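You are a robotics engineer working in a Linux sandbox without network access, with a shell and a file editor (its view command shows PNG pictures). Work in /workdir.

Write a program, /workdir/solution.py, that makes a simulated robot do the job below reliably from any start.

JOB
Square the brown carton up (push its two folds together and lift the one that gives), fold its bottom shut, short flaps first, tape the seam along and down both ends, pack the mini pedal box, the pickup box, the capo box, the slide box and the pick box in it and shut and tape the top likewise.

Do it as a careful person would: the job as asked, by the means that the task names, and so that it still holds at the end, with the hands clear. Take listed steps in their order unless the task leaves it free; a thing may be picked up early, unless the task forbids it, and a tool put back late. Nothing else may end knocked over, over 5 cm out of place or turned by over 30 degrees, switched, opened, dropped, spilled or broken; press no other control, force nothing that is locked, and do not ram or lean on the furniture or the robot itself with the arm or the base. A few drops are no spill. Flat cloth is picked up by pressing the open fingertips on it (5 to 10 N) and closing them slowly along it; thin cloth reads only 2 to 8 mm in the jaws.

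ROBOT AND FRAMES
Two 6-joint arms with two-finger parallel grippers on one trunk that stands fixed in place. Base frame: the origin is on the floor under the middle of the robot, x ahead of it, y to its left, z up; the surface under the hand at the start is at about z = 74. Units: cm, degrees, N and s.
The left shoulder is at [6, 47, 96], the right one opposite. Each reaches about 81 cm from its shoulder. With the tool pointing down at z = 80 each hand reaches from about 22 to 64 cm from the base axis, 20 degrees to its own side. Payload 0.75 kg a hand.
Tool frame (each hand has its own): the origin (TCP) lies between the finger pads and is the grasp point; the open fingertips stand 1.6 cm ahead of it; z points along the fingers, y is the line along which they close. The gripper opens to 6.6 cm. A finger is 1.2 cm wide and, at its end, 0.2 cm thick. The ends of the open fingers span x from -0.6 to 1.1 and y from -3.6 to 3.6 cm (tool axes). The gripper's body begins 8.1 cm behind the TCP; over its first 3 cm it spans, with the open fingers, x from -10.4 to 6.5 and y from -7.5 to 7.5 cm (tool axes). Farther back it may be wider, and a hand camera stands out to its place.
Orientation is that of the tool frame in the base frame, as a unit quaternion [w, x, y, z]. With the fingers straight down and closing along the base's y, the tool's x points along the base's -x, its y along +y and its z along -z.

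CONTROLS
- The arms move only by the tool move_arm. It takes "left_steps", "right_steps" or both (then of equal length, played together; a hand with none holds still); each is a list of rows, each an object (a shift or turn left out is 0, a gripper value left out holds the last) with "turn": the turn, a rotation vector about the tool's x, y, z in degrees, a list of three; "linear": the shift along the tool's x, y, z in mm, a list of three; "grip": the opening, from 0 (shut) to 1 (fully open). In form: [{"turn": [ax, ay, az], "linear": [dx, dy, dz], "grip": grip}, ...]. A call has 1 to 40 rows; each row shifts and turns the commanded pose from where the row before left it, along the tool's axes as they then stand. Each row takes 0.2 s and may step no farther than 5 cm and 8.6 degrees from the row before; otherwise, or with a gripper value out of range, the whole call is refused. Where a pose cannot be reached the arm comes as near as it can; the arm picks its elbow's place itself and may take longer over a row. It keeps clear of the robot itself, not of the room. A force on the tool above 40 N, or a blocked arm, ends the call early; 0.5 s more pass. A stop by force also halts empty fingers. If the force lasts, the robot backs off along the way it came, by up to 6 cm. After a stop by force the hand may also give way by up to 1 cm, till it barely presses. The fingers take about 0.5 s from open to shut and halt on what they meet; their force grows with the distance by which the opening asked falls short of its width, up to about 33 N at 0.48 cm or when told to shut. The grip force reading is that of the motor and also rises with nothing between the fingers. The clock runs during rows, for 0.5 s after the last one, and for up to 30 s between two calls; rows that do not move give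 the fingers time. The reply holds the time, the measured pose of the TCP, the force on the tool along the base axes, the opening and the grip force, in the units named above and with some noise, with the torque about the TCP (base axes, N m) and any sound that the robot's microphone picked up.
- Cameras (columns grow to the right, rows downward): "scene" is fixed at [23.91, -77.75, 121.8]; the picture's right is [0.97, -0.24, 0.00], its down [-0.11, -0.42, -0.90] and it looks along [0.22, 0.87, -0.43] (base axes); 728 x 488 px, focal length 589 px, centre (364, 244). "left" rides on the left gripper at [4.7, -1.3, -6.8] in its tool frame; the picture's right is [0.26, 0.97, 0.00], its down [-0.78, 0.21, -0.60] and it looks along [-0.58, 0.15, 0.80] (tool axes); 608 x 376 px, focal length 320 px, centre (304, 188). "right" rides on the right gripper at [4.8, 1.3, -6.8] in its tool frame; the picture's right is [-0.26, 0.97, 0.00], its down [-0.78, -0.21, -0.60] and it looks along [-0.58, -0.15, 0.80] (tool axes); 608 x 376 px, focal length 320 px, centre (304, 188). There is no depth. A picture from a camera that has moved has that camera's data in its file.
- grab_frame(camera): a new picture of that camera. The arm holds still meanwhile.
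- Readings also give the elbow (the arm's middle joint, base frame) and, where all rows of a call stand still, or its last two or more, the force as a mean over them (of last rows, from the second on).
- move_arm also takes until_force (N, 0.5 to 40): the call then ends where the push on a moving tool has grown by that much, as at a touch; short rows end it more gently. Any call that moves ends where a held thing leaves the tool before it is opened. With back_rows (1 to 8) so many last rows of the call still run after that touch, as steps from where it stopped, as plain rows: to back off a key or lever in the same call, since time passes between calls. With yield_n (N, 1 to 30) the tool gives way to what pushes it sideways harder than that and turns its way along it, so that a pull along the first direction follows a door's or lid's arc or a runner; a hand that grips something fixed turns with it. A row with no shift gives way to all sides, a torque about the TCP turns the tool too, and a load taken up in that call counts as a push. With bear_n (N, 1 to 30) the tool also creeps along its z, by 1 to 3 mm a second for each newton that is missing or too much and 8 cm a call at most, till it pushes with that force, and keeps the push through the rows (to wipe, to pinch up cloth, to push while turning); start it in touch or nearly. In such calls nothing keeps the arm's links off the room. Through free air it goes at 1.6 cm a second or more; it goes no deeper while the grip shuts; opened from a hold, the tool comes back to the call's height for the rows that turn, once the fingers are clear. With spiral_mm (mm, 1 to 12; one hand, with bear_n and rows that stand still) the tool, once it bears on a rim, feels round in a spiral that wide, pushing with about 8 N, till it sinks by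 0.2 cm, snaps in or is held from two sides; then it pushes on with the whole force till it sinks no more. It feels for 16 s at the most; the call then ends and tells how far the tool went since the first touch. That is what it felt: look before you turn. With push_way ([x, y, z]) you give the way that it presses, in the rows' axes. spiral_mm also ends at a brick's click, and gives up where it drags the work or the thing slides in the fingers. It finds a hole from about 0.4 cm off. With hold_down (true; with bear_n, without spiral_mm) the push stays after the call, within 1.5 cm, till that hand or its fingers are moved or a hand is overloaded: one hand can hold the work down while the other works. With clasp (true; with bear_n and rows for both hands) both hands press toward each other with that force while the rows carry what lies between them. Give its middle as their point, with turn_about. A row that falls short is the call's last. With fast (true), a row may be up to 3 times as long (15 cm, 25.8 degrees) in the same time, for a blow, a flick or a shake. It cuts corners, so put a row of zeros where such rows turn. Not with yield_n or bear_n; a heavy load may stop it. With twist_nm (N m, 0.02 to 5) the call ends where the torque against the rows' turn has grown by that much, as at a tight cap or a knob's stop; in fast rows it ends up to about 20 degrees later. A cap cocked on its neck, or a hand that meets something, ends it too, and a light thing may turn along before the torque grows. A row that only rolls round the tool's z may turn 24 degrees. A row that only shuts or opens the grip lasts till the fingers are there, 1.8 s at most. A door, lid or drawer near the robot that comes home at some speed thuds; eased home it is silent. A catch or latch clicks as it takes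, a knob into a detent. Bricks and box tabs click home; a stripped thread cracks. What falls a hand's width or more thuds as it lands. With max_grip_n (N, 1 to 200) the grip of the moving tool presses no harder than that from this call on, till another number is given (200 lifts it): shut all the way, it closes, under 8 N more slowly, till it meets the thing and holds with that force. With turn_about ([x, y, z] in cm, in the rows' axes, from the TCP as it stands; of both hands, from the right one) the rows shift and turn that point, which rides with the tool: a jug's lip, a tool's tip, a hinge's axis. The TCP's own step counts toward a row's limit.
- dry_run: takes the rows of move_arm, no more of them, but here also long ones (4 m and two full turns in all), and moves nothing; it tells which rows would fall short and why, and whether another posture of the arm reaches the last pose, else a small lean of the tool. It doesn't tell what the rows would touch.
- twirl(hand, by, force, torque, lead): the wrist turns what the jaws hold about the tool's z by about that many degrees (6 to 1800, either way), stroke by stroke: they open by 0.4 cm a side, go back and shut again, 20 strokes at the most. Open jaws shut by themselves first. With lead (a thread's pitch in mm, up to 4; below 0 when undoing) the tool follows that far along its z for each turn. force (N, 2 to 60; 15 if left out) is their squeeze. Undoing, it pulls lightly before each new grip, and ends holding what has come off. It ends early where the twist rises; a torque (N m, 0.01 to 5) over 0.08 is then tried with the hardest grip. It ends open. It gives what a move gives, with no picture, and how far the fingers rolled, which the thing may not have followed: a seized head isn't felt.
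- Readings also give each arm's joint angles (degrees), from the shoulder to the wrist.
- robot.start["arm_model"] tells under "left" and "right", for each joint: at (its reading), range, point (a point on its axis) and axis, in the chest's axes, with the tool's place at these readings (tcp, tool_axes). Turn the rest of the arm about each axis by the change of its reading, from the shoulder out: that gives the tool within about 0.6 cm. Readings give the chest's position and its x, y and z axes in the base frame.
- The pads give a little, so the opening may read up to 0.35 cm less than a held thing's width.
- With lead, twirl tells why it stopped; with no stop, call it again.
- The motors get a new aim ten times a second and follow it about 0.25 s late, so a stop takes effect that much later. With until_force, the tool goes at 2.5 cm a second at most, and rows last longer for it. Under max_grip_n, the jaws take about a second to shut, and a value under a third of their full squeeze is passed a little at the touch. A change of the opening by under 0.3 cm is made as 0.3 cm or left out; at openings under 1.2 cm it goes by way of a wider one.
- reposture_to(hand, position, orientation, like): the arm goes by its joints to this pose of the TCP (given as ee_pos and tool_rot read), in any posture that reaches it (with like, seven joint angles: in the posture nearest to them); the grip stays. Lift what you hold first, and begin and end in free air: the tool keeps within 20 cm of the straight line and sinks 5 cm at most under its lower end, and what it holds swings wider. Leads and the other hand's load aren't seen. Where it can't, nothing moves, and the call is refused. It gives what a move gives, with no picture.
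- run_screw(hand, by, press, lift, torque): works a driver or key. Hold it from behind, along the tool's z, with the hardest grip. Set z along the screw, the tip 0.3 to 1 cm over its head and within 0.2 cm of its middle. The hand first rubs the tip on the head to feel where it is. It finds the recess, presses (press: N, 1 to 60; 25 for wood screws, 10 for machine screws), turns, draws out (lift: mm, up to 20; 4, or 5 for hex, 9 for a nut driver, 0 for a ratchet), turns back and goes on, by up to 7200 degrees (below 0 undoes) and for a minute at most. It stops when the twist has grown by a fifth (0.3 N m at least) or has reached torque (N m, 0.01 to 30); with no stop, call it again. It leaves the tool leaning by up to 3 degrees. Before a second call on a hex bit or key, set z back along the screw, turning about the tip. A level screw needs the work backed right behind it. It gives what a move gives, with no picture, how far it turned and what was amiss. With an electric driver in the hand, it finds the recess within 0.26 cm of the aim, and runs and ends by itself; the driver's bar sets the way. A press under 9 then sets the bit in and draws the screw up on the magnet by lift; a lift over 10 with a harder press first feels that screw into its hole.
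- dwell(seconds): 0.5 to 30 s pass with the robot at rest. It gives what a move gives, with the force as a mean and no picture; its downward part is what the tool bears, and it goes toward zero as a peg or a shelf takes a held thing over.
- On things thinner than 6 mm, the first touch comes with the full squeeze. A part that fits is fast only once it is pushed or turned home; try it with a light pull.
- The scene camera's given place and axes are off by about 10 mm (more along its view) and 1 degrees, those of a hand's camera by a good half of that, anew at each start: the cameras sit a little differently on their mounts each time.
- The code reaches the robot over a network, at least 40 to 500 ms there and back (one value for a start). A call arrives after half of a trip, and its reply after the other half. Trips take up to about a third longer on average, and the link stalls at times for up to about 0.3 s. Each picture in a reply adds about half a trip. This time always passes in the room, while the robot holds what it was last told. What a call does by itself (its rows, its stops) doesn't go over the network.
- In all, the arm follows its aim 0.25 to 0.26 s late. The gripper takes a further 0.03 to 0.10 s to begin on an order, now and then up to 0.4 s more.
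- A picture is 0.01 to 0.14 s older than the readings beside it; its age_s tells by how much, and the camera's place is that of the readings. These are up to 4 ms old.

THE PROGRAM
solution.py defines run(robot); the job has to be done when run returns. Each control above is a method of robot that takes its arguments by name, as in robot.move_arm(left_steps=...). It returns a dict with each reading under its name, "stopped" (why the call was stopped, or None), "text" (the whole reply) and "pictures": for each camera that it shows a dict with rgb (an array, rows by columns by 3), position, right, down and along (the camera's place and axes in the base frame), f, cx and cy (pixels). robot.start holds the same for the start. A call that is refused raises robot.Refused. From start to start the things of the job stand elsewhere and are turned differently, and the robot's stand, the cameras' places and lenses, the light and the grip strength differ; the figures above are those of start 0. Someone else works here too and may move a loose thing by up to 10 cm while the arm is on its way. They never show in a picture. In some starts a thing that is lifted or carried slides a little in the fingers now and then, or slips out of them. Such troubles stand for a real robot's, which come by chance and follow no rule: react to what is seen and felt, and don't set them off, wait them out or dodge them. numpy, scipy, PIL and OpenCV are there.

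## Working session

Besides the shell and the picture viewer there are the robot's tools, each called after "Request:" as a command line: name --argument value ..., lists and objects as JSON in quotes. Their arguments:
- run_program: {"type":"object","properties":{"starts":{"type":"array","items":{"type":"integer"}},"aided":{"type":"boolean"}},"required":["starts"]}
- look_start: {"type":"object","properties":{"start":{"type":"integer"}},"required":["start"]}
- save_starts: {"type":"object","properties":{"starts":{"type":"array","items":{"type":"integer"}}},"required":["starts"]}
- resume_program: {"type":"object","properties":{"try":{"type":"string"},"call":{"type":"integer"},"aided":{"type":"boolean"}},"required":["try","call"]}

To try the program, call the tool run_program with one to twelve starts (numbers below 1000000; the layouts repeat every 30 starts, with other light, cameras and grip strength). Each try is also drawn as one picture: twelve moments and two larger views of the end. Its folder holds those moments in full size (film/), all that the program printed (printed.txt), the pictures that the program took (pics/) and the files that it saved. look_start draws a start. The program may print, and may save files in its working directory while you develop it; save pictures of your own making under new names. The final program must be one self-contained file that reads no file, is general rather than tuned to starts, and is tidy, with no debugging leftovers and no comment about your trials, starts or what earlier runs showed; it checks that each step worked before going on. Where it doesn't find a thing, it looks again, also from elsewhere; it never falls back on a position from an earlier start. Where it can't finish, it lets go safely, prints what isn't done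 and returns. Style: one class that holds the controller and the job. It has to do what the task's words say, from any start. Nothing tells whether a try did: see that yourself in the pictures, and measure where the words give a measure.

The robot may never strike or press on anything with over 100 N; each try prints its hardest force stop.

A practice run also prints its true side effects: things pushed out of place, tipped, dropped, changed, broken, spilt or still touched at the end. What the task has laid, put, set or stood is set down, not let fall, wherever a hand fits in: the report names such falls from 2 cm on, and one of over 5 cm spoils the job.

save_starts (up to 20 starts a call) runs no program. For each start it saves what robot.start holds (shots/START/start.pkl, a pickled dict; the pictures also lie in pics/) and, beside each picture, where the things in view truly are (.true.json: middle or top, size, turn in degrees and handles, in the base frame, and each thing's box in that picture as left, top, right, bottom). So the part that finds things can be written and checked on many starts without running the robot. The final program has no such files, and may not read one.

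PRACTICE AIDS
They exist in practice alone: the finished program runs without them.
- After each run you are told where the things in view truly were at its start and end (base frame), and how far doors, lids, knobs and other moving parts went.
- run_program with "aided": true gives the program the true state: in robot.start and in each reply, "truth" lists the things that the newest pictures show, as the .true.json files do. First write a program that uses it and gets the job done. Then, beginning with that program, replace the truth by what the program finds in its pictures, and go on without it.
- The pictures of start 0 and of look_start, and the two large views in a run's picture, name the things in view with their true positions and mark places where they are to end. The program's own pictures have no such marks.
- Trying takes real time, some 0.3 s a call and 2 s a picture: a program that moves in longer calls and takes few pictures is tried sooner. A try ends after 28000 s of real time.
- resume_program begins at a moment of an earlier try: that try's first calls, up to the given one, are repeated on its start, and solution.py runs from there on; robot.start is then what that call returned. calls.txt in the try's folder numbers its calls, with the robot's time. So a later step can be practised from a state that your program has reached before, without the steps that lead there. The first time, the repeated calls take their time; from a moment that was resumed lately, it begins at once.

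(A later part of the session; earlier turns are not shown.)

```bash
cd /workdir && cat src/c_vision.py src/c_w_fit.py
```

```text
# ---------------------------------------------------------------- calibration

# The joint angles (left, right) from which the hand cameras survey the table.
SURVEY = [((-28, -10, 91, -2, 97, -13), (52, 6, 77, 5, 98, 37)),
          ((20, -14, 132, -45, 74, 97), (68, 4, 116, -48, 35, 10)),
          ((-25, -38, 145, -86, 33, -56), (17, 9, 95, 68, 54, 62)),
          ((7, 44, 78, -60, 106, -24), (47, 40, 48, 5, 90, -59)),
          ((-36, 40, 59, -40, 82, 18), (-11, 34, 77, 48, 102, -46)),
          ((-41, 28, 62, -21, 73, -2), (-53, 2, 155, 66, 95, 2)),
          ((-73, 46, 54, 56, 102, 15), (-23, -46, 145, 48, 69, -117)),
          ((-58, 18, 60, -6, 100, -27), (13, -21, 102, -2, 103, -1))]
# How far off a hand's joint readings and its camera's mount may be, and a single picture beyond that.
ERROR_SPREAD = vec(1, 1.5, 1.5, 2.5, 2.5, 2.5, 0.6, 0.6, 0.6, 0.5, 0.5, 0.5)
PICTURE_SPREAD = vec(0.04, 0.04, 0.04, 0.08, 0.08, 0.08)
# Planes, with their extents, that lie about as the table's top and the leaflet's face do.
PLANES = [(shift(15, -70, TABLE + 3), (65, 120)), (shift(55, -65, TABLE - 4) @ turn('y', -55), (45, 90))]
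FINGER_CORNERS = np.array([(x, y, z) for xs, ys, z in [((-0.35, 0.85), (0, 0.2), 1.6), ((-1.7, 1.7), (0, 1.8), -1.5),
                                                       ((-3, 2.6), (0, 2.6), -4.2)] for x in xs for y in ys])


def camera_frame(shot, errors):
    """Where the camera of a picture was, given the errors of its arm's readings and of its mount."""
    return forward(shot.hand, shot.joints + errors[:6]) @ shot.mount @ step_frame(errors[6:])


def project(shot, points, camera=None):
    """The pixels of points in a picture."""
    local = apply(invert(shot.camera if camera is None else camera), points)
    return local[..., :2] / np.maximum(local[..., 2:], 0.5) * shot.focal + shot.centre


def rays(shot, pixels):
    return unit(np.c_[(pixels - shot.centre) / shot.focal, np.ones(len(pixels))]) @ shot.camera[:3, :3].T


def tinted(shot, colour):
    """Where a picture has a colour, given as hue, its spread and the least saturation."""
    hue, saturation, value = np.moveaxis(cv2.cvtColor(shot.rgb, cv2.COLOR_RGB2HSV_FULL), -1, 0)
    return (np.abs(wrap(hue * (360 / 256) - colour[0])) < colour[1]) & (saturation > 255 * colour[2]) & (value > 40)


def finger_mask(shot, border):
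    """Where a picture is not covered by the hand's own fingers."""
    mask = np.ones(shot.rgb.shape[:2], np.uint8)
    for side in (1, -1):
        corners = (FINGER_CORNERS + vec(0, shot.opening / 2, 0)) * vec(1, side, 1)
        pixels = project(shot, corners, invert(shot.tool) @ shot.camera)
        cv2.fillConvexPoly(mask, cv2.convexHull(np.round(pixels).astype(np.int32)), 0)
    return cv2.erode(mask, np.ones((2 * border + 1,) * 2))


def free_view(shot, centres, radii):
    """Where a picture shows neither its border, nor the hand's own fingers, nor the balls of the other arm."""
    free, depths = finger_mask(shot, 5), apply(invert(shot.camera), centres)[:, 2]
    for pixel, radius, depth in zip(project(shot, centres), radii, depths):
        if depth > 6:
            cv2.circle(free, np.rint(pixel).astype(int).tolist(), int((radius + 0.5) * shot.focal / depth), 0, -1)
    return np.pad(free[3:-3, 3:-3], 3)


def plane_to_picture(shot, plane, scale):
    """The homography from a raster on a frame's x-y plane, `scale` pixels to the cm, into a picture."""
    lens = np.array([[shot.focal, 0, shot.centre[0]], [0, shot.focal, shot.centre[1]], [0, 0, 1]])
    return lens @ (invert(shot.camera) @ plane)[:3, [0, 1, 3]] @ np.diag([1 / scale, 1 / scale, 1])


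def features(shot):
    """Pixels and descriptors of a picture's features: as it is, and as if it faced each of the PLANES."""
    grey, free = cv2.cvtColor(shot.rgb, cv2.COLOR_RGB2GRAY), finger_mask(shot, 10)
    free[:4] = free[-4:] = free[:, :4] = free[:, -4:] = 0
    sift, found = cv2.SIFT_create(1200, contrastThreshold=0.012, enable_precise_upscale=True), []
    for plane, size in [(None, None)] + PLANES:
        if plane is None:
            warp, view, mask = np.eye(3), grey, free
        else:
            warp, size = plane_to_picture(shot, plane, 8), (8 * size[0], 8 * size[1])
            view = cv2.warpPerspective(grey, warp, size, flags=cv2.INTER_CUBIC | cv2.WARP_INVERSE_MAP,
                                       borderMode=cv2.BORDER_REPLICATE)
            mask = cv2.warpPerspective(free, warp, size, flags=cv2.INTER_NEAREST | cv2.WARP_INVERSE_MAP)
        keys = [key for key in sift.detect(view, mask) if key.size < 14 and (warp @ vec(*key.pt, 1))[2] > 0]
        if plane is not None:
            keys = list({key.pt: key for key in keys}.values())
            for key in keys:
                key.angle = 0
        looks = sift.compute(view, keys)[1] if keys else np.ones((0, 128), np.float32)
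        pixels = np.array([(*key.pt, 1) for key in keys]).reshape(-1, 3) @ warp.T
        found.append((pixels[:, :2] / pixels[:, 2:], np.sqrt(looks / (looks.sum(1)[:, None] + 1))))
    return found


def matches(shot_a, shot_b, found_a, found_b, tolerance):
    """The features that look alike in two pictures, among those whose rays pass within the tolerance."""
    (pixels_a, looks_a), (pixels_b, looks_b) = found_a, found_b
    if min(len(pixels_a), len(pixels_b)) < 2:
        return np.zeros((0, 2), int)
    ray_a, ray_b = rays(shot_a, pixels_a), rays(shot_b, pixels_b)
    base = unit(origin(shot_b.camera) - origin(shot_a.camera))
    meet = (np.abs(unit(np.cross(base, ray_a)) @ ray_b.T) < tolerance) & ((ray_a @ base)[:, None] > ray_b @ base - tolerance)
    alike = looks_a @ looks_b.T * meet
    a, b = np.arange(len(alike)), alike.argmax(1)
    mutual, best = alike.argmax(0)[b] == a, alike[a, b]
    alike[a, b] = 0
    return np.c_[a, b][mutual & (best > 0.88) & (1 - best < 0.6 * (1 - alike.max(1)))]


def feature_tracks(shots, found, rough):
    """Sightings of points that three or more pictures show: picture, point and pixel of each."""
    parent = {}

    def root(key):
        while parent.setdefault(key, key) != key:
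            key = parent[key]
        return key

    for i, j in itertools.combinations(range(len(shots)), 2):
        pairs = [((i, kind, a), (j, kind, b)) for kind, both in enumerate(zip(found[i], found[j]))
                 for a, b in matches(shots[i], shots[j], *both, 0.15 if rough else 0.008)]
        if rough:
            if len(pairs) < 12:
                continue
            flat = [np.array([(found[k][kind][0][x] - shots[k].centre) / shots[k].focal for k, kind, x in side])
                    for side in zip(*pairs)]
            _, agree = cv2.findEssentialMat(*flat, np.eye(3), cv2.RANSAC, 0.999, 1 / shots[i].focal, 300)
            pairs = list(itertools.compress(pairs, agree[:, 0])) if agree is not None and agree.sum() >= 12 else []
        for a, b in pairs:
            parent[root(a)] = root(b)
    groups = {}
    for key in list(parent):
        groups.setdefault(root(key), []).append(key)
    tracks = [group for group in groups.values() if len(group) == len({key[0] for key in group}) >= 3]
    if len(tracks) < 30:
        raise Trouble('the pictures have too little in common to calibrate the arms')
    rows = np.array([(i, k, *found[i][kind][0][x]) for k, track in enumerate(tracks) for i, kind, x in track])
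    return rows[:, 0].astype(int), rows[:, 1].astype(int), rows[:, 2:]


def totals(index, values, count):
    """The sums of the values that have the same index."""
    columns = [np.bincount(index, column, count) for column in values.reshape(len(index), -1).T]
    return np.stack(columns, -1).reshape((count,) + values.shape[1:])


def known_heights(shots, picture, point, pixels):
    """The height that each point has if it lies on the top of the box whose colour is all about it."""
    heights, at = np.full(point.max() + 1, np.nan), np.round(pixels).astype(int)
    for kind in BOXES.values():
        shares = np.array([cv2.blur(tinted(shot, kind.colour).astype(np.float32), (13, 13)) for shot in shots])
        share = np.bincount(point, shares[picture, at[:, 1], at[:, 0]]) / np.bincount(point)
        heights[share > 0.4] = TRAY_FLOOR + kind.size[2]
    return heights


def adjust_bundle(shots, errors, picture, point, pixels, blur):
    """Fits both hands' errors and the points to sightings that may at first miss by `blur` pixels.

    Returns the errors, the points that fit well, and how many of those each picture shows.
    """
    count, points_count = len(shots), point.max() + 1
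    focal = np.array([shot.focal for shot in shots])[picture, None]
    seen = (pixels - np.array([shot.centre for shot in shots])[picture]) / focal
    cameras = np.array([shot.camera for shot in shots])
    ray = unit(np.einsum('nij,nj->ni', cameras[picture, :3, :3], np.c_[seen, np.ones(len(seen))]))
    across = np.eye(3) - ray[:, :, None] * ray[:, None, :]
    points = np.linalg.solve(totals(point, across, points_count) + 1e-6 * np.eye(3),
                             totals(point, across @ origin(cameras)[picture, :, None], points_count))[..., 0]
    heights = known_heights(shots, picture, point, pixels)
    prior = np.r_[ERROR_SPREAD, ERROR_SPREAD, np.tile(PICTURE_SPREAD, count)] ** -2.0
    unknowns = np.r_[errors['left'], errors['right'], np.zeros(6 * count)]
    chain = np.c_[np.zeros((6 * count, 24)), np.eye(6 * count)]
    for k in range(24):
        for i, shot in enumerate(shots):
            first = 12 * HANDS.index(shot.hand)
            errors = unknowns[first:first + 12]
            camera = camera_frame(shot, errors)
            cameras[i] = camera @ step_frame(unknowns[24 + 6 * i:30 + 6 * i])
            if k % 6 == 0:
                chain[6 * i:6 * i + 6, first:first + 12] = np.array(
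                    [step_between(camera, camera_frame(shot, errors + nudge)) for nudge in np.eye(12) * 0.01]).T / 0.01
        view = invert(cameras)[picture]
        local = apply(view, points[point, None])[:, 0]
        depth = np.maximum(local[:, 2:], 3)
        miss, scale = (local[:, :2] / depth - seen) * focal, max(0.6, blur * 0.7 ** k)
        weight = ((local[:, 2] > 3) / (scale ** 2 + norm(miss) ** 2))[:, None, None]
        slope = np.concatenate([np.eye(2) + np.zeros((len(seen), 1, 1)), -(local[:, :2] / depth)[..., None]], 2)
        slope *= (focal / depth)[..., None]
        by_point = slope @ view[:, :3, :3]
        by_camera = np.concatenate([-slope, np.radians(np.cross(slope, local[:, None]))], 2)
        point_t, camera_t = (weight * np.swapaxes(by, 1, 2) for by in (by_point, by_camera))
        firm = totals(point, point_t @ by_point, points_count) + 1e-3 * np.eye(3)
        pull = totals(point, point_t @ miss[..., None], points_count)
        above = np.nan_to_num(points[:, 2] - heights, nan=99)
        trust = (np.abs(above) < 0.8) / ((scale / 6) ** 2 + above ** 2)
        firm[:, 2, 2] += trust
        pull[:, 2, 0] += trust * above
        loose = np.linalg.inv(firm)
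        mixed = np.zeros((points_count, count, 6, 3))
        mixed[point, picture] = camera_t @ by_point
        mixed = mixed.reshape(points_count, -1, 3)
        passed = mixed @ loose
        stiffness = -np.tensordot(passed, mixed, ((0, 2), (0, 2)))
        for i, own in enumerate(totals(picture, camera_t @ by_camera, count)):
            stiffness[6 * i:6 * i + 6, 6 * i:6 * i + 6] += own
        force = totals(picture, camera_t @ miss[..., None], count).ravel() - (passed @ pull).sum(0)[:, 0]
        change = -np.linalg.solve(chain.T @ stiffness @ chain + np.diag(prior), chain.T @ force + prior * unknowns)
        unknowns += change
        points -= (loose @ (pull + ((chain @ change) @ mixed)[..., None]))[..., 0]
    fits = (norm(miss) < 1.2) & (local[:, 2] > 3)
    sharp = (np.bincount(point, fits) >= 3) & (np.trace(loose, axis1=1, axis2=2) < 0.3 ** 2)
    errors = dict(zip(HANDS, unknowns[:24].reshape(2, 12)))
    return errors, points[sharp], np.bincount(picture, fits & sharp[point], count)



# ---------------------------------------------------------------- fitting shapes to pictures

DIRECTIONS = 12
# A piece of an edge speaks against a shape where a picture bears it out less than this.
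DOUBT = 0.2


def edge_maps(shot):
    """For each direction, how much more of an edge runs through or near each pixel than round about it."""
    light, (v, u) = np.log(shot.rgb.astype(np.float32) + 15), np.mgrid[-6:7, -6:7]
    strength = []
    for angle in np.arange(DIRECTIONS) * 180 / DIRECTIONS:
        along, across = u * cos(angle) + v * sin(angle), v * cos(angle) - u * sin(angle)
        step = cv2.filter2D(light, -1, across * np.exp(-(along / 3.5) ** 2 - (across / 1.2) ** 2))
        strength.append(np.sqrt(cv2.transform(step * step, np.ones((1, 3)))))
    peak, grain = cv2.dilate(np.max(strength, 0), np.ones((3, 3))) + 1e-6, np.median(strength[0][shot.free > 0])
    maps = []
    for edge in strength:
        edge = (edge / peak) ** 3 * edge ** 2 / (edge ** 2 + (4 * grain) ** 2) * shot.free
        wide = cv2.dilate(edge, np.ones((7, 7)))
        both = cv2.GaussianBlur(edge, (0, 0), 0.6) + cv2.GaussianBlur(wide, (0, 0), 2.2) - cv2.blur(edge + wide, (45, 45))
        maps.append((60 * both * shot.free).astype(np.int8))
    return np.array(maps)


def halved(shot):
    """A picture at half its size."""
    return changed(shot, rgb=cv2.resize(shot.rgb, None, fx=0.5, fy=0.5, interpolation=cv2.INTER_AREA), edges=None,
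                   free=np.pad(shot.free[2:-2:2, 2:-2:2], 1), focal=shot.focal / 2, centre=shot.centre / 2 - 0.25)


def edge_pieces(solid):
    """Short pieces of the edges of a solid: their starts and ends in turn."""
    ends = [apply(frame, block_pieces(*half)) for frame, half in solid]
    stack = np.broadcast_shapes(*[part.shape[:-2] for part in ends])
    return np.concatenate([np.broadcast_to(part, stack + part.shape[-2:]) for part in ends], -2)


@cache
def block_pieces(*half):
    pieces = set()
    for axis in np.flatnonzero(vec(*half) > 0.25):
        marks = np.linspace(-half[axis], half[axis], int(half[axis] / 0.6) + 2)
        for corner in itertools.product(*[(-h, h) for h in half]):
            points = [corner[:axis] + (mark,) + corner[axis + 1:] for mark in marks]
            pieces.update(zip(points, points[1:]))
    return np.reshape(sorted(pieces), (-1, 3))


def in_sight(shot, points, solid):
    """Which points no block of the solid hides from the camera."""
    seen = np.ones(points.shape[:-1], bool)
    for frame, half in solid:
        if half.min() > 0:
            eye = apply(invert(frame), origin(shot.camera)[None])
            way = apply(invert(frame), points) - eye + 1e-9
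            middle, reach = -eye / way, (half - 0.03) / np.abs(way)
            enter, leave = (middle - reach).max(-1), (middle + reach).min(-1)
            seen = seen & ((enter > leave) | (enter > 1) | (leave < 0))
    return seen


def looked_up(image, pixels, *layer):
    """The values of an image at pixels, and nought outside it."""
    u, v = (np.clip(np.rint(pixels[..., k]), 0, image.shape[-1 - k] - 1).astype(int) for k in (0, 1))
    return image[(*layer, v, u)]


def support(shot, pieces, camera=None):
    """For each piece of an edge, how much of it a picture bears out, and how much it could show, in pixels."""
    if shot.edges is None:
        shot.edges = edge_maps(shot)
    pixels = project(shot, pieces, camera).astype(np.float32)
    middle, way = (pixels[..., ::2, :] + pixels[..., 1::2, :]) / 2, pixels[..., 1::2, :] - pixels[..., ::2, :]
    direction = np.rint(atan(way[..., 1], way[..., 0]) * (DIRECTIONS / 180)).astype(int) % DIRECTIONS
    length = np.minimum(np.hypot(way[..., 0], way[..., 1]), 14)
    return looked_up(shot.edges, middle, direction) * length / 120, looked_up(shot.free, middle) * length


def seen_pieces(shot, pieces, solid):
    return in_sight(shot, (pieces[..., ::2, :] + pieces[..., 1::2, :]) / 2, solid)


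def agreement(shots, solid, around):
    """How much of a solid's edges the pictures bear out, and how much they could show."""
    pieces = edge_pieces(solid)
    return sum((np.array(support(shot, pieces)) * seen_pieces(shot, pieces, solid + around)).sum(-1) for shot in shots)


def evidence(shots, solid, around):
    borne, shown = agreement(shots, solid, around)
    return borne - DOUBT * shown


def likeness(shots, solid, around):
    """The share of a solid's edges that the pictures bear out: about a third if it is there."""
    borne, shown = agreement(shots, solid, around)
    return borne / (shown + 100)


def likely_shifts(shots, solid, around, pivot, reach, swing, step=1.0):
    """The shifts over the table, and the turns about a pivot, that bring a solid's edges best onto those of the pictures."""
    steps = np.hstack(grid(*[np.arange(-reach, reach + 0.1, step)] * 2, np.arange(-swing, swing + 0.1, 4 * step)))
    back = invert(shift(*pivot) @ stand(steps[:, 0], steps[:, 1], 0, steps[:, 2]) @ shift(*-pivot))
    pieces, score = edge_pieces(solid), np.zeros(len(steps))
    for shot in shots:
        seen = pieces.reshape(-1, 2, 3)[seen_pieces(shot, pieces, solid + around)]
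        seen = seen[::len(seen) // 160 + 1].reshape(-1, 3)
        for batch in np.array_split(np.arange(len(steps)), len(steps) // 1500 + 1):
            score[batch] += support(shot, seen, back[batch] @ shot.camera)[0].sum(-1)
    found = []
    for _ in range(3):
        found.append(steps[score.argmax()])
        score[norm((steps - found[-1]) / (1, 1, 4)) < 2.5 * step] = -np.inf
    return found


def refine(shots, shape, values, steps, around):
    """Changes the values till the edges of the solid shape(*values) lie best on those of the pictures."""
    nudges = np.hstack(grid(*[(0, -step, step) if step else (0,) for step in steps]))
    for scale in (1, 0.4, 0.15):
        solid = shape(*values)
        seen = [np.repeat(seen_pieces(shot, edge_pieces(solid), solid + around), 2) for shot in shots]
        for _ in range(6):
            pieces = edge_pieces(shape(*(values + scale * nudges).T))
            best = np.argmax(sum(support(shot, pieces[:, part])[0].sum(-1) for shot, part in zip(shots, seen)))
            values = values + scale * nudges[best]
            if not best:
                break
    return values


def lying(carton):
    return carton.frame[..., 2, 2].max() < 0.5


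def nudged(carton, x, y, yaw, shear):
    """The carton shifted and turned on the table, and with another shear under the same upper side."""
    if not lying(carton):
        return changed(carton, frame=shift(x, y) @ carton.frame @ turn('z', yaw), shear=shear)
    ground = shift(x, y) @ ground_of(carton) @ turn('z', yaw) @ shift(2 * HALF_WIDTH * (cos(carton.shear) - cos(shear)))
    return changed(carton, frame=lying_carton(ground, shear).frame, shear=shear)


def fit_walls(shots, guess, around, step=(0, 0, 0)):
    """The carton at the place, near a guessed one, and with the shear that the pictures show."""
    shape = partial(nudged, guess)
    shears = np.clip(guess.shear + np.arange(-16, 17, 2), 1, 179)
    shear = shears[evidence(shots, carton_solid(shape(*step, shears)), around).argmax()]
    return shape(*refine(shots, lambda *values: carton_solid(shape(*values)), vec(*step, shear), (0.5, 0.5, 2, 3), around))


def fit_flaps(shots, carton, around):
    """The carton with its upper flaps at the angles that the pictures show.

    The long ones may hide the short ones, and taped ones stay shut.
    """
    for k in (0, 2, 1, 3):
        if max(carton.upper[::2]) < (30 if k % 2 else 90):
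            angles = np.arange(-70, 111 if k % 2 else 90, 1.0)
            score = evidence(shots, [flap_block(carton, k, angles)], carton_solid(carton, (k,)) + around)
            score += 20 * np.exp(-((angles - carton.upper[k]) / 10) ** 2)
            carton = changed(carton, upper=carton.upper[:k] + [angles[score.argmax()]] + carton.upper[k + 1:])
    return carton


def fit_carton(shots, guess, around, reach=12, swing=24):
    """The carton that the pictures show near a guessed one."""
    pivot = origin(ground_of(guess) if lying(guess) else guess.frame)
    found = [fit_walls(shots, guess, around, step) for step in likely_shifts(shots, carton_solid(guess), around, pivot, reach, swing)]
    carton = max(found, key=lambda carton: agreement(shots, carton_solid(carton), around)[0])
    return fit_walls(shots, carton if lying(carton) else fit_flaps(shots, carton, around), around)


def fit_level(shots, solid, frame, around):
    """The level frame, near a given one, that lays a solid's edges best on those of the pictures."""
    def place(x, y, yaw):
        return shift(x, y) @ frame @ turn('z', yaw)

    found = [place(*refine(shots, lambda *values: moved(place(*values), solid), step, (0.2, 0.2, 1), around))
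             for step in likely_shifts(shots, moved(frame, solid), around, origin(frame), 2, 10, 0.33)]
    return max(found, key=lambda frame: evidence(shots, moved(frame, solid), around))


def tints(shot, *colours):
    """Where a picture shows one of the colours, with any print on them."""
    mask = np.any([tinted(shot, colour) for colour in colours], 0).astype(np.uint8)
    return cv2.morphologyEx(mask, cv2.MORPH_CLOSE, np.ones((7, 7))) * shot.free


def colour_share(shots, colours, points):
    """For each point, the share of the pictures showing it that have one of the colours there."""
    votes, views = np.zeros((2,) + points.shape[:-1])
    for shot in shots:
        pixels = project(shot, points)
        votes, views = votes + looked_up(tints(shot, *colours), pixels), views + looked_up(shot.free, pixels)
    return (votes / np.maximum(views, 1)).astype(np.float32)


def raster(half):
    return np.stack(np.meshgrid(*[np.arange(-half, half + 0.1, 0.5)] * 2, [0], indexing='ij'), -1)[:, :, 0]


def coloured_places(shots, colours, patch, centre, reach):
    """The level frames within reach of a centre where the footprint of a solid best fits a patch of colour."""
    places, window = raster(reach + 16) + centre, raster(int(norm(outline(patch)).max()) + 3)
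    share, yaws, fits = colour_share(shots, colours, places), np.arange(0, 360, 8), []
    for yaw in yaws:
        gap = distance(window, moved(turn('z', yaw), patch))
        inside, about = gap <= 0, (gap > 0.6) & (gap < 2)
        fits.append(cv2.filter2D(share, -1, inside / inside.sum() - about / about.sum())[32:-32, 32:-32])
    best, yaw, places, found = np.max(fits, 0), yaws[np.argmax(fits, 0)], places[32:-32, 32:-32], []
    while len(found) < 3 and best.max() > 0.15:
        at = np.unravel_index(best.argmax(), best.shape)
        found.append(stand(*places[at], yaw[at]))
        best[norm(places - places[at]) < 4] = 0
    return found


def find_coloured(shots, colours, patch, edges, top, guess, reach, around):
    """The level frame of a thing at a guessed one or within reach of it, or None.

    It is told by its edges, and by a patch of colour that lies `top` above its frame.
    """
    places = coloured_places(shots, colours, patch, origin(guess @ shift(0, 0, top)), reach) if reach else []
    inside, best, found = raster(16)[distance(raster(16), patch) <= 0] + vec(0, 0, top), 0, None
    for start in [guess] + [place @ shift(0, 0, -top) for place in places]:
        frame = fit_level(shots, edges, start, around)
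        like, colour = likeness(shots, moved(frame, edges), around), colour_share(shots, colours, apply(frame, inside)).mean()
        if like > 0.18 and colour > 0.12 and like + colour / 4 > best and distance(origin(frame)[None], around)[0] > 0:
            best, found = like + colour / 4, frame
    return found


def find_box(shots, name, guess, reach, around):
    solid = box_solid(name)
    frame = find_coloured(shots, [BOXES[name].colour], solid, solid, BOXES[name].size[2] / 2, guess, reach, around)
    return None if frame is None else frame @ turn('z', 180 * (frame[:2, 0] @ guess[:2, 0] < 0))


def find_gun(shots, guess, reach, around):
    return find_coloured(shots, [RED], GUN_RED, GUN_EDGES, 2, guess, reach, around)


def find_grip(shots, tool):
    """The tool's frame on the gun that it holds, or None."""
    def grip(x, y, z, slant, skew):
        return shift(x, y, z) @ gun_grip(GUN_DROOP + slant, skew)

    def edges(*values):
        return moved(tool @ invert(grip(*values)), GUN_EDGES)

    tried = np.hstack(grid(np.arange(-4, 4.1, 0.5), (0,), np.arange(-2.5, 2.6, 0.5), np.arange(-16, 17, 2), (0,)))
    values = refine(shots, edges, tried[evidence(shots, edges(*tried.T), []).argmax()], (0.3, 0.15, 0.3, 1.5, 0.8), [])
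    return grip(*values) if likeness(shots, edges(*values), []) > 0.15 else None


def find_tray(shots, guess):
    return find_coloured(shots, [TRAY_BLUE] + [kind.colour for kind in BOXES.values()], TRAY, TRAY, 1, guess, 28, [])


def find_leaflet(shots, points):
    """The leaflet's foot: roughly from the points that lie on its sheet, and then from the sheet's edges."""
    points = points[(points[:, 2] > TABLE + 5) & (points[:, 2] < TABLE + 27) & (norm(points[:, :2] - (65, -10)) < 55)]
    if len(points) < 15:
        return None
    x, yaw = grid(np.arange(35, 85, 0.5), np.arange(-30, 31.0))
    feet = (turn('z', yaw) @ shift(x, 0, TABLE))[:, 0]
    on_sheet = np.abs(apply(invert(feet @ SHEET), points)[..., 2]) < 0.5
    best = on_sheet.sum(1).argmax()
    foot = feet[best] @ shift(0, np.median(apply(invert(feet[best]), points[on_sheet[best]])[:, 1]))
    feet = foot @ shift(0, np.arange(-16, 16, 0.25))
    foot = fit_level(shots, LEAFLET_EDGES, feet[evidence(shots, moved(feet, LEAFLET_EDGES), []).argmax()], [])
    return foot if on_sheet[best].sum() >= 15 else None


def table_edge(shots, lines, length):
    """Which of these frames lies along an edge of the table with its y; the first if the pictures show none."""
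    score = evidence(shots, [block(lines, 0, length, 0)], PLATFORM)
    return origin(lines[score.argmax() if score.max() > 25 else 0])


def taped_cells(shots, carton):
    """For places up one end, along the seam and down the other end: 1 if taped, -1 if bare, 0 if not seen."""
    top, end = HINGE_HEIGHT[0] + CARD / 2, HALF_LENGTH + CARD
    places = carton.frame @ join(shift(end, 0, top - vec(3.2, 1.3)) @ turn('y', 90), shift(np.arange(10, -11, -2.0), 0, top),
                                 shift(-end, 0, top - vec(1.3, 3.2)) @ turn('y', -90))
    along, across = grid((-0.3, 0, 0.3), (-4.2, -3.6, -1.3, -0.8, 0.8, 1.3, 3.6, 4.2))
    points, strip = apply(places, np.c_[along, across, 0 * along]), np.abs(across[:, 0]) < 2
    warmer, weight = np.zeros((2, len(places)))
    for shot in shots:
        light, pixels = np.log(cv2.blur(shot.rgb, (3, 3)).astype(np.float32) + 5), project(shot, points)
        warmth = looked_up(light[..., 0] - light[..., 2], pixels)
        facing = (unit(origin(shot.camera) - origin(places)) * places[:, :3, 2]).sum(1)
        seen = looked_up(shot.free, pixels).all(1) * np.maximum(facing - 0.2, 0)
        warmer, weight = warmer + seen * (np.median(warmth[:, strip], 1) - np.median(warmth[:, ~strip], 1)), weight + seen
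    return np.sign(warmer - 0.2 * weight)
```

```bash
cd /workdir && cat src/d_control.py
```

```text
# The balls of a hand that may touch the work, and the clearance beyond which more is of no use.
TIP_BALLS, AMPLE = 16, 2.0
SHORTLIST = 16


def Move(pose, choices, course, opening, cost=0.0):
    """What a hand is to do: pose(*choices, *course) gives a path of tool frames for each choice."""
    return SimpleNamespace(pose=pose, choices=choices, course=course, opening=opening, cost=cost)


def at(poses, *course):
    """Each hand's frames for points of its course."""
    return {hand: pose(*course) for hand, pose in poses.items()}


def worth(room):
    """What so much clearance or slack is worth to the planner."""
    return np.minimum(room, AMPLE) + 10 * np.clip(room - 0.5, -0.5, 0)


class CartonPacker:
    """The controller of the two arms, and the job."""

    def __init__(self, robot):
        self.robot = robot
        self.reading = robot.start
        self.errors = {hand: np.zeros(12) for hand in HANDS}
        self.mount = {hand: invert(read_tool(hand, robot.start)) @ read_camera(robot.start['pictures'][hand])
                      for hand in HANDS}
        self.command = {hand: read_tool(hand, robot.start) for hand in HANDS}
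        self.aim = {hand: self.joints(hand) for hand in HANDS}
        self.drive = {hand: np.zeros(6) for hand in HANDS}
        self.opening = {hand: OPEN for hand in HANDS}
        # The hand that holds something; and of what it carries the names, the outline, and how to put it back.
        self.holder = self.load = None
        self.carton = self.gun = self.tray = self.leaflet = self.table = None
        self.gun_home = self.gun_in_hand = self.doubted = None
        self.boxes, self.taped, self.trials = {}, False, 0

    # ------------------------------------------------------------ the controller

    def joints(self, hand):
        """The true joint angles, from the last reading."""
        coarse, fine = read_joints(hand, self.reading), inverse(hand, read_tool(hand, self.reading))
        return (fine if np.abs(fine - coarse).max() < 0.3 else coarse) + self.errors[hand][:6]

    def tool(self, hand):
        return forward(hand, self.joints(hand))

    def aimed(self, hand):
        return forward(hand, self.aim[hand])

    def behind(self, hand):
        """How far the tool stays from where it is aimed."""
        return norm(origin(self.tool(hand)) - origin(self.aimed(hand)))

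    def width(self, hand):
        return self.reading[hand + '_grip_width']

    def command_for(self, hand, q, drive):
        """The frame to command so that the soft joints come to rest at q."""
        return forward(hand, q - self.errors[hand][:6] + lag(q, drive))

    def rows(self, hand, track):
        """Rows of move_arm along a track of joint angles, each with the state that it leads to."""
        command, q, drive = self.command[hand], self.aim[hand], self.drive[hand]
        for goal in track:
            drive, q = np.clip(drive + (goal - q) / 0.15, -1, 1), goal
            step = step_between(command, self.command_for(hand, q, drive))
            step[:3] *= min(1, 4.95 / (norm(step[:3]) + 1e-9))
            step[3:] *= min(1, 8.5 / (norm(step[3:]) + 1e-9))
            command = command @ step_frame(step)
            yield {'linear': (step[:3] * 10).tolist(), 'turn': step[3:].tolist()}, (command, q, drive)

    def play(self, tracks, openings=None, rest=0, free=False, **feel):
        """Runs joint tracks of equal length, and then `rest` rows that stand still.

        After a move through free air the commanded frames are reckoned anew from the readings.
        """
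        openings = dict(openings or {})
        count = max([len(track) for track in tracks.values()], default=0)
        tracks = {hand: list(tracks.get(hand, [self.aim[hand]] * count)) for hand in {*tracks, *openings}}
        for hand, track in tracks.items():
            track += [track[-1] if track else self.aim[hand]] * rest
        self.opening.update(openings)
        if openings.get(self.holder):
            self.holder = self.load = None
        done, count = 0, count + rest
        while done < count:
            steps = {hand: list(self.rows(hand, track[done:done + 40])) for hand, track in tracks.items()}
            for hand, opening in openings.items():
                steps[hand][0][0]['grip'] = min(1.0, opening / OPEN)
            openings = {}
            try:
                self.reading = self.robot.move_arm(**{hand + '_steps': [row for row, _ in steps[hand]] for hand in steps}, **feel)
            except self.robot.Refused as refusal:
                raise Trouble(f'a move was refused: {refusal}') from refusal
            stop, played = self.reading['stopped'], min(40, count - done)
            row = re.search(r'row (\d+)', stop or '')
            played = max(1, min(played, int(row.group(1)))) if row else played
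            for hand in steps:
                self.command[hand], self.aim[hand], self.drive[hand] = steps[hand][played - 1][1]
            done += played
            if self.holder and self.width(self.holder) < 0.1:
                stop, self.holder, self.load = f'what the {self.holder} hand held has slipped out', None, None
            if stop:
                self.command = {hand: read_tool(hand, self.reading) for hand in HANDS}
                if 'left the tool' in stop:
                    count += 1
                    for track in tracks.values():
                        track.append(track[-1])
                    continue
            elif 'out of reach' in self.reading['text']:
                stop = 'a hand fell short of its aim'
                self.command.update({hand: read_tool(hand, self.reading) for hand in tracks})
            if stop:
                for hand in HANDS:
                    self.aim[hand], self.drive[hand] = self.joints(hand), np.zeros(6)
                raise Trouble(stop)
        if free:
            for hand in tracks:
                self.command[hand] = self.command_for(hand, self.joints(hand), self.drive[hand])

    def follow(self, paths, step=1.2, swing=6.0, **options):
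        """Takes the tools together through their waypoints, at most `step` cm and `swing` degrees a row."""
        paths = {hand: join(self.aimed(hand), path) for hand, path in paths.items()}
        stations, shares = np.linspace(0, 1, max(len(path) for path in paths.values())), []
        for start, end in zip(stations, stations[1:]):
            legs = [step_between(part_way(path, start), part_way(path, end)) for path in paths.values()]
            count = int(max(max(norm(leg[:3]) / step, norm(leg[3:]) / swing) for leg in legs) + 0.999) or 1
            shares += list(np.linspace(start, end, count + 1)[1:])
        frames = {hand: [part_way(path, share) for share in shares] for hand, path in paths.items()}
        for hand in paths:
            if slack(hand, np.array(frames[hand])) < -0.15:
                raise Trouble(f'the {hand} arm cannot follow its path')
        self.play({hand: inverse(hand, np.array(frames[hand])) for hand in paths}, **options)

    def grip(self, **openings):
        self.play({}, openings, rest=3)

    def holds(self, hand, width):
        return max(width - 0.5, 0.1) < self.width(hand) < width + 0.5

    def take_hold(self, hand, path, width, what):
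        """Brings the open fingers round a thing and shuts them."""
        opening = self.opening[hand]
        self.follow({hand: path}, step=1.5, rest=1)
        self.grip(**{hand: 0})
        self.note('gripped', what, self.width(hand))
        if not self.holds(hand, width):
            self.grip(**{hand: opening})
            raise Trouble(f'{what} is not between the fingers')
        self.holder = hand

    def carry(self, names, solid, put_back):
        """Takes note of a thing that goes with the holding hand, given in the tool's frame."""
        self.load = SimpleNamespace(names=names, points=outline(solid, 4), put_back=put_back)

    def wait(self, seconds):
        self.reading = self.robot.dwell(seconds=seconds)

    def picture(self, hand):
        """A new picture of a hand's camera, with the frames of the tool and the camera."""
        picture = self.robot.grab_frame(camera=hand)['pictures'][hand]
        coarse, fine = read_joints(hand, self.reading), inverse(hand, read_camera(picture) @ invert(self.mount[hand]))
        shot = SimpleNamespace(hand=hand, rgb=picture['rgb'], focal=picture['f'], mount=self.mount[hand],
                               centre=vec(picture['cx'], picture['cy']) - 0.5, opening=self.width(hand),
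                               joints=fine if np.abs(fine - coarse).max() < 1 else coarse)
        self.place_shot(shot)
        other = OTHER[hand]
        shot.free, shot.edges = free_view(shot, *arm_balls(other, self.joints(other), hand_balls(other, self.width(other)))), None
        return shot

    def place_shot(self, shot):
        shot.tool = forward(shot.hand, shot.joints + self.errors[shot.hand][:6])
        shot.camera = camera_frame(shot, self.errors[shot.hand])

    # ------------------------------------------------------------ the planner

    def solids(self):
        """What stands about, by name."""
        solids = {'table': [block(shift(60, 0, TABLE - 10), 200, 300, 20)], 'platform': PLATFORM}
        for name, frame, solid in (('gun', self.gun, GUN_HEAD), ('handle', self.gun, GUN_HANDLE),
                                   ('tray', self.tray, TRAY), ('leaflet', self.leaflet, LEAFLET)):
            if frame is not None:
                solids[name] = moved(frame, solid)
        if self.carton is not None:
            solids['carton'] = carton_solid(self.carton)
        solids.update({name: moved(frame, box_solid(name)) for name, frame in self.boxes.items()})
        return {name: solid for name, solid in solids.items() if not self.load or name not in self.load.names}

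    @property
    def packed(self):
        """The boxes that are in the carton."""
        return [name for name, frame in self.boxes.items() if self.carton.lower[0] == 90
                and (np.abs(origin(invert(self.carton.frame) @ frame)) < (HALF_LENGTH, HALF_WIDTH, 9)).all()]

    def around(self, *skip):
        return [part for name, solid in self.solids().items() if name not in skip for part in solid]

    def balls(self, hand, opening=None):
        """The balls of a hand, with those of what it holds."""
        balls = hand_balls(hand, self.opening[hand] if opening is None else opening)
        if self.load and hand == self.holder:
            return np.vstack([balls, np.c_[self.load.points, np.full(len(self.load.points), 0.3)]])
        return balls

    @staticmethod
    def clearance(hand, q, balls, solids):
        """How far an arm keeps from the solids, and from those that only its fingertips may touch."""
        centres, radii = arm_balls(hand, q, balls)
        low, high = centres.reshape(-1, 3).min(0), centres.reshape(-1, 3).max(0)
        nearest = np.full(q.shape[:-1], 9.0)
        for solid, first in zip(solids, (0, TIP_BALLS)):
            near = [(frame, half) for frame, half in solid
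                    if norm(origin(frame) - np.clip(origin(frame), low, high)).min() < norm(half) + 8]
            nearest = np.minimum(nearest, (distance(centres[..., first:, :], near) - radii[first:]).min(-1))
        return nearest

    @staticmethod
    def apart(q, balls):
        """How far the two arms keep from each other, less the room that the robot insists on."""
        (a, radii_a), (b, radii_b) = (arm_balls(hand, q[hand], balls[hand]) for hand in HANDS)
        squares = (a * a).sum(-1)[..., None] + (b * b).sum(-1)[..., None, :] - 2 * a @ np.swapaxes(b, -1, -2)
        return (np.sqrt(np.maximum(squares, 0)) - radii_a[:, None] - radii_b).min((-1, -2)) - 2

    def judge(self, hand, paths, opening, cost, mind_other, touch=(), skip=(), **instead):
        """The best candidate paths: for each its score, the least clearance or slack that it leaves, and its index.

        The fingertips may touch the solids named in `touch`, those in `skip` do not count, and
        further arguments replace solids by name. Hopeless candidates are not looked at closely.
        """
        solids = {name: solid for name, solid in {**self.solids(), **instead}.items() if name not in skip}
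        groups = [[part for name in solids if (name in touch) == touched for part in solids[name]]
                  for touched in (False, True)]
        balls, other = self.balls(hand, opening), OTHER[hand]
        cost, rooms = np.ravel(cost) + np.zeros(len(paths)), slack(hand, paths)
        best = []
        for batch in np.array_split(np.argsort(cost - worth(rooms)), len(paths) * paths.shape[1] // 400 + 1):
            if not len(batch) or len(best) == SHORTLIST and worth(rooms[batch[0]]) - cost[batch[0]] < max(best[-1][0], -25):
                break
            q = inverse(hand, paths[batch])
            room = self.clearance(hand, q, balls, groups)
            if mind_other:
                room = np.minimum(room, self.apart({hand: q, other: self.aim[other]}, {hand: balls, other: self.balls(other)}))
            room = np.minimum(room.min(-1), rooms[batch])
            best = sorted(best + list(zip(worth(room) - cost[batch], room, batch)), reverse=True)[:SHORTLIST]
        return best

    def weigh(self, moves, mind_other=True, **options):
        """The best choice for the move of one hand, or for those of both together, and the room that it leaves."""
        paths = {hand: move.pose(*move.choices, *move.course) for hand, move in moves.items()}
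        ranked = [self.judge(hand, paths[hand], move.opening, move.cost, mind_other and len(moves) == 1, **options)
                  for hand, move in moves.items()]
        balls = {hand: self.balls(hand, move.opening) for hand, move in moves.items()}
        best = SimpleNamespace(score=-np.inf)
        for entries in itertools.product(*ranked):
            scores, rooms, indices = zip(*entries)
            if sum(scores) > best.score:
                q = {hand: inverse(hand, paths[hand][i]) for hand, i in zip(moves, indices)}
                gap = self.apart(q, balls).min() if len(moves) == 2 else AMPLE
                score = sum(scores) + worth(gap + 1) - AMPLE + min(worth(gap), 0)
                if score > best.score:
                    best = SimpleNamespace(score=score, room=min(*rooms, gap), poses={
                        hand: partial(move.pose, *[column[i] for column in move.choices])
                        for (hand, move), i in zip(moves.items(), indices)})
        return best

    def plan(self, purpose, *variants, **options):
        """For each hand, the function from points of its course to frames, in the best of the variants."""
        best = max((self.weigh(moves, **options) for moves in variants), key=lambda found: found.score)
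        if best.room < 0.1:
            raise NoRoom(f'there is no room to {purpose}')
        return best.poses

    @staticmethod
    def joint_track(hand, stations, step=3.6, swing=7.5):
        """Joint angles from station to station, so close that each makes a row."""
        track = []
        for start, goal in zip(stations, stations[1:]):
            tools = forward(hand, start + (goal - start) * np.linspace(0, 1, 9)[:, None])
            change = invert(tools[:-1]) @ tools[1:]
            turned = np.degrees(np.arccos(np.clip(np.trace(change, axis1=1, axis2=2) / 2 - 1, -1, 1)))
            count = int(max(8 * norm(origin(change)).max() / step, 8 * turned.max() / swing,
                            np.abs(goal - start).max() / 9)) + 1
            track += list(start + (goal - start) * np.arange(1, count + 1)[:, None] / count)
        return np.array(track)

    def route(self, hand, goal, balls, other_q):
        """A clear track to a goal, by way of raised poses where need be, or None."""
        start, solids, other, legs = self.aim[hand], [self.around()], OTHER[hand], {}

        def room(q):
            return np.minimum(self.clearance(hand, q, balls, solids),
                              self.apart({hand: q, other: other_q}, {hand: balls, other: self.balls(other)}))

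        def stations(q):
            up, back, inward = grid((0, 7, 15, 26), (0, 8), (0, 12))
            home = unit((SHOULDER[hand] + vec(20, 0, 0) - origin(forward(hand, q))) * vec(1, 1, 0))
            tools = shift(inward * home[0], inward * home[1], up) @ forward(hand, q) @ shift(0, 0, -back)
            return [q] + list(inverse(hand, tools[1:][slack(hand, tools[1:]) > 0])[:, 0])

        def clear(a, b):
            key = (*a, *b)
            if key not in legs:
                track = self.joint_track(hand, [a, b], 2.0, 5.0)
                places = origin(forward(hand, track))
                need = np.minimum.reduce([np.full(len(track), 2.5)] + [
                    level + norm(places - place) / 6 for level, place in ends])
                legs[key] = (room(track) >= need).all()
            return legs[key]

        ends = [(room(q) - 0.4, origin(forward(hand, q))) for q in (start, goal)]
        ways = [[start, a, b, goal] for a in stations(start) for b in stations(goal)]
        ways += [[start, a, REST[hand], b, goal] for _, a, b, _ in ways]
        for way in sorted(ways, key=lambda way: norm(np.diff(way, axis=0) * vec(2, 2, 1.5, 1, 1, 0.7)).sum()):
            way = [start] + [b for a, b in zip(way, way[1:]) if b is not a]
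            if all(clear(a, b) for a, b in zip(way, way[1:])):
                return self.joint_track(hand, way)
        return None

    def travel(self, goals, openings=None, rest=0):
        """Takes the hands through free air to frames or to joint angles, together where they can."""
        goals = {hand: goal if goal.ndim == 1 else inverse(hand, goal) for hand, goal in goals.items()}
        balls = {hand: self.balls(hand, max(self.opening[hand], (openings or {}).get(hand, 0))) for hand in HANDS}
        for order in itertools.permutations(goals):
            where, tracks = dict(self.aim), {}
            for hand in order:
                tracks[hand] = self.route(hand, goals[hand], balls[hand], where[OTHER[hand]])
                if tracks[hand] is None:
                    break
                where[hand] = goals[hand]
            else:
                count = max(len(track) for track in tracks.values())
                even = {hand: track[np.minimum(np.arange(count), len(track) - 1)] for hand, track in tracks.items()}
                gaps = self.apart({**self.aim, **even}, balls)
                if len(tracks) == 1 or gaps.min() > min(3, gaps[-1] - 0.2):
                    return self.play(even, openings, rest, free=True)
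                for hand in order:
                    self.play({hand: tracks[hand]}, openings if hand == order[0] else None, rest, free=True)
                return None
        raise Trouble('there is no clear way for the ' + ' and '.join(goals) + ' hand')

    def park(self, *hands):
        self.travel({hand: REST[hand] for hand in hands})

    def back_off(self, hand):
        """Draws a hand straight away from whatever it is near."""
        def room(paths):
            q, balls = {**self.aim, hand: inverse(hand, paths)}, {each: self.balls(each) for each in HANDS}
            return np.minimum(self.clearance(hand, q[hand], balls[hand], [self.around()]), self.apart(q, balls))

        back, aside, bearing, up = (column * vec(0.1, 0.3, 0.6, 1) for column in grid((0, 4, 10), (0, 4), range(0, 360, 45), (0, 4, 10)))
        paths = shift(aside * cos(bearing[:, -1:]), aside * sin(bearing[:, -1:]), up) @ self.tool(hand) @ shift(0, 0, -back)
        score = np.minimum(room(paths), 4).sum(1) + 20 * np.minimum(slack(hand, paths), 0) - (back + 2 * aside + up)[:, -1] / 40
        self.follow({hand: paths[score.argmax()]}, step=1.5, free=True)

    def begin(self, poses, opening, *course):
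        """Takes the hands through free air to a point of their course at the carton, and sees that it is still there."""
        self.travel({hand: path[0] for hand, path in at(poses, *course).items()}, dict.fromkeys(poses, opening), rest=1)
        self.check_carton([self.picture(hand) for hand in poses])
```

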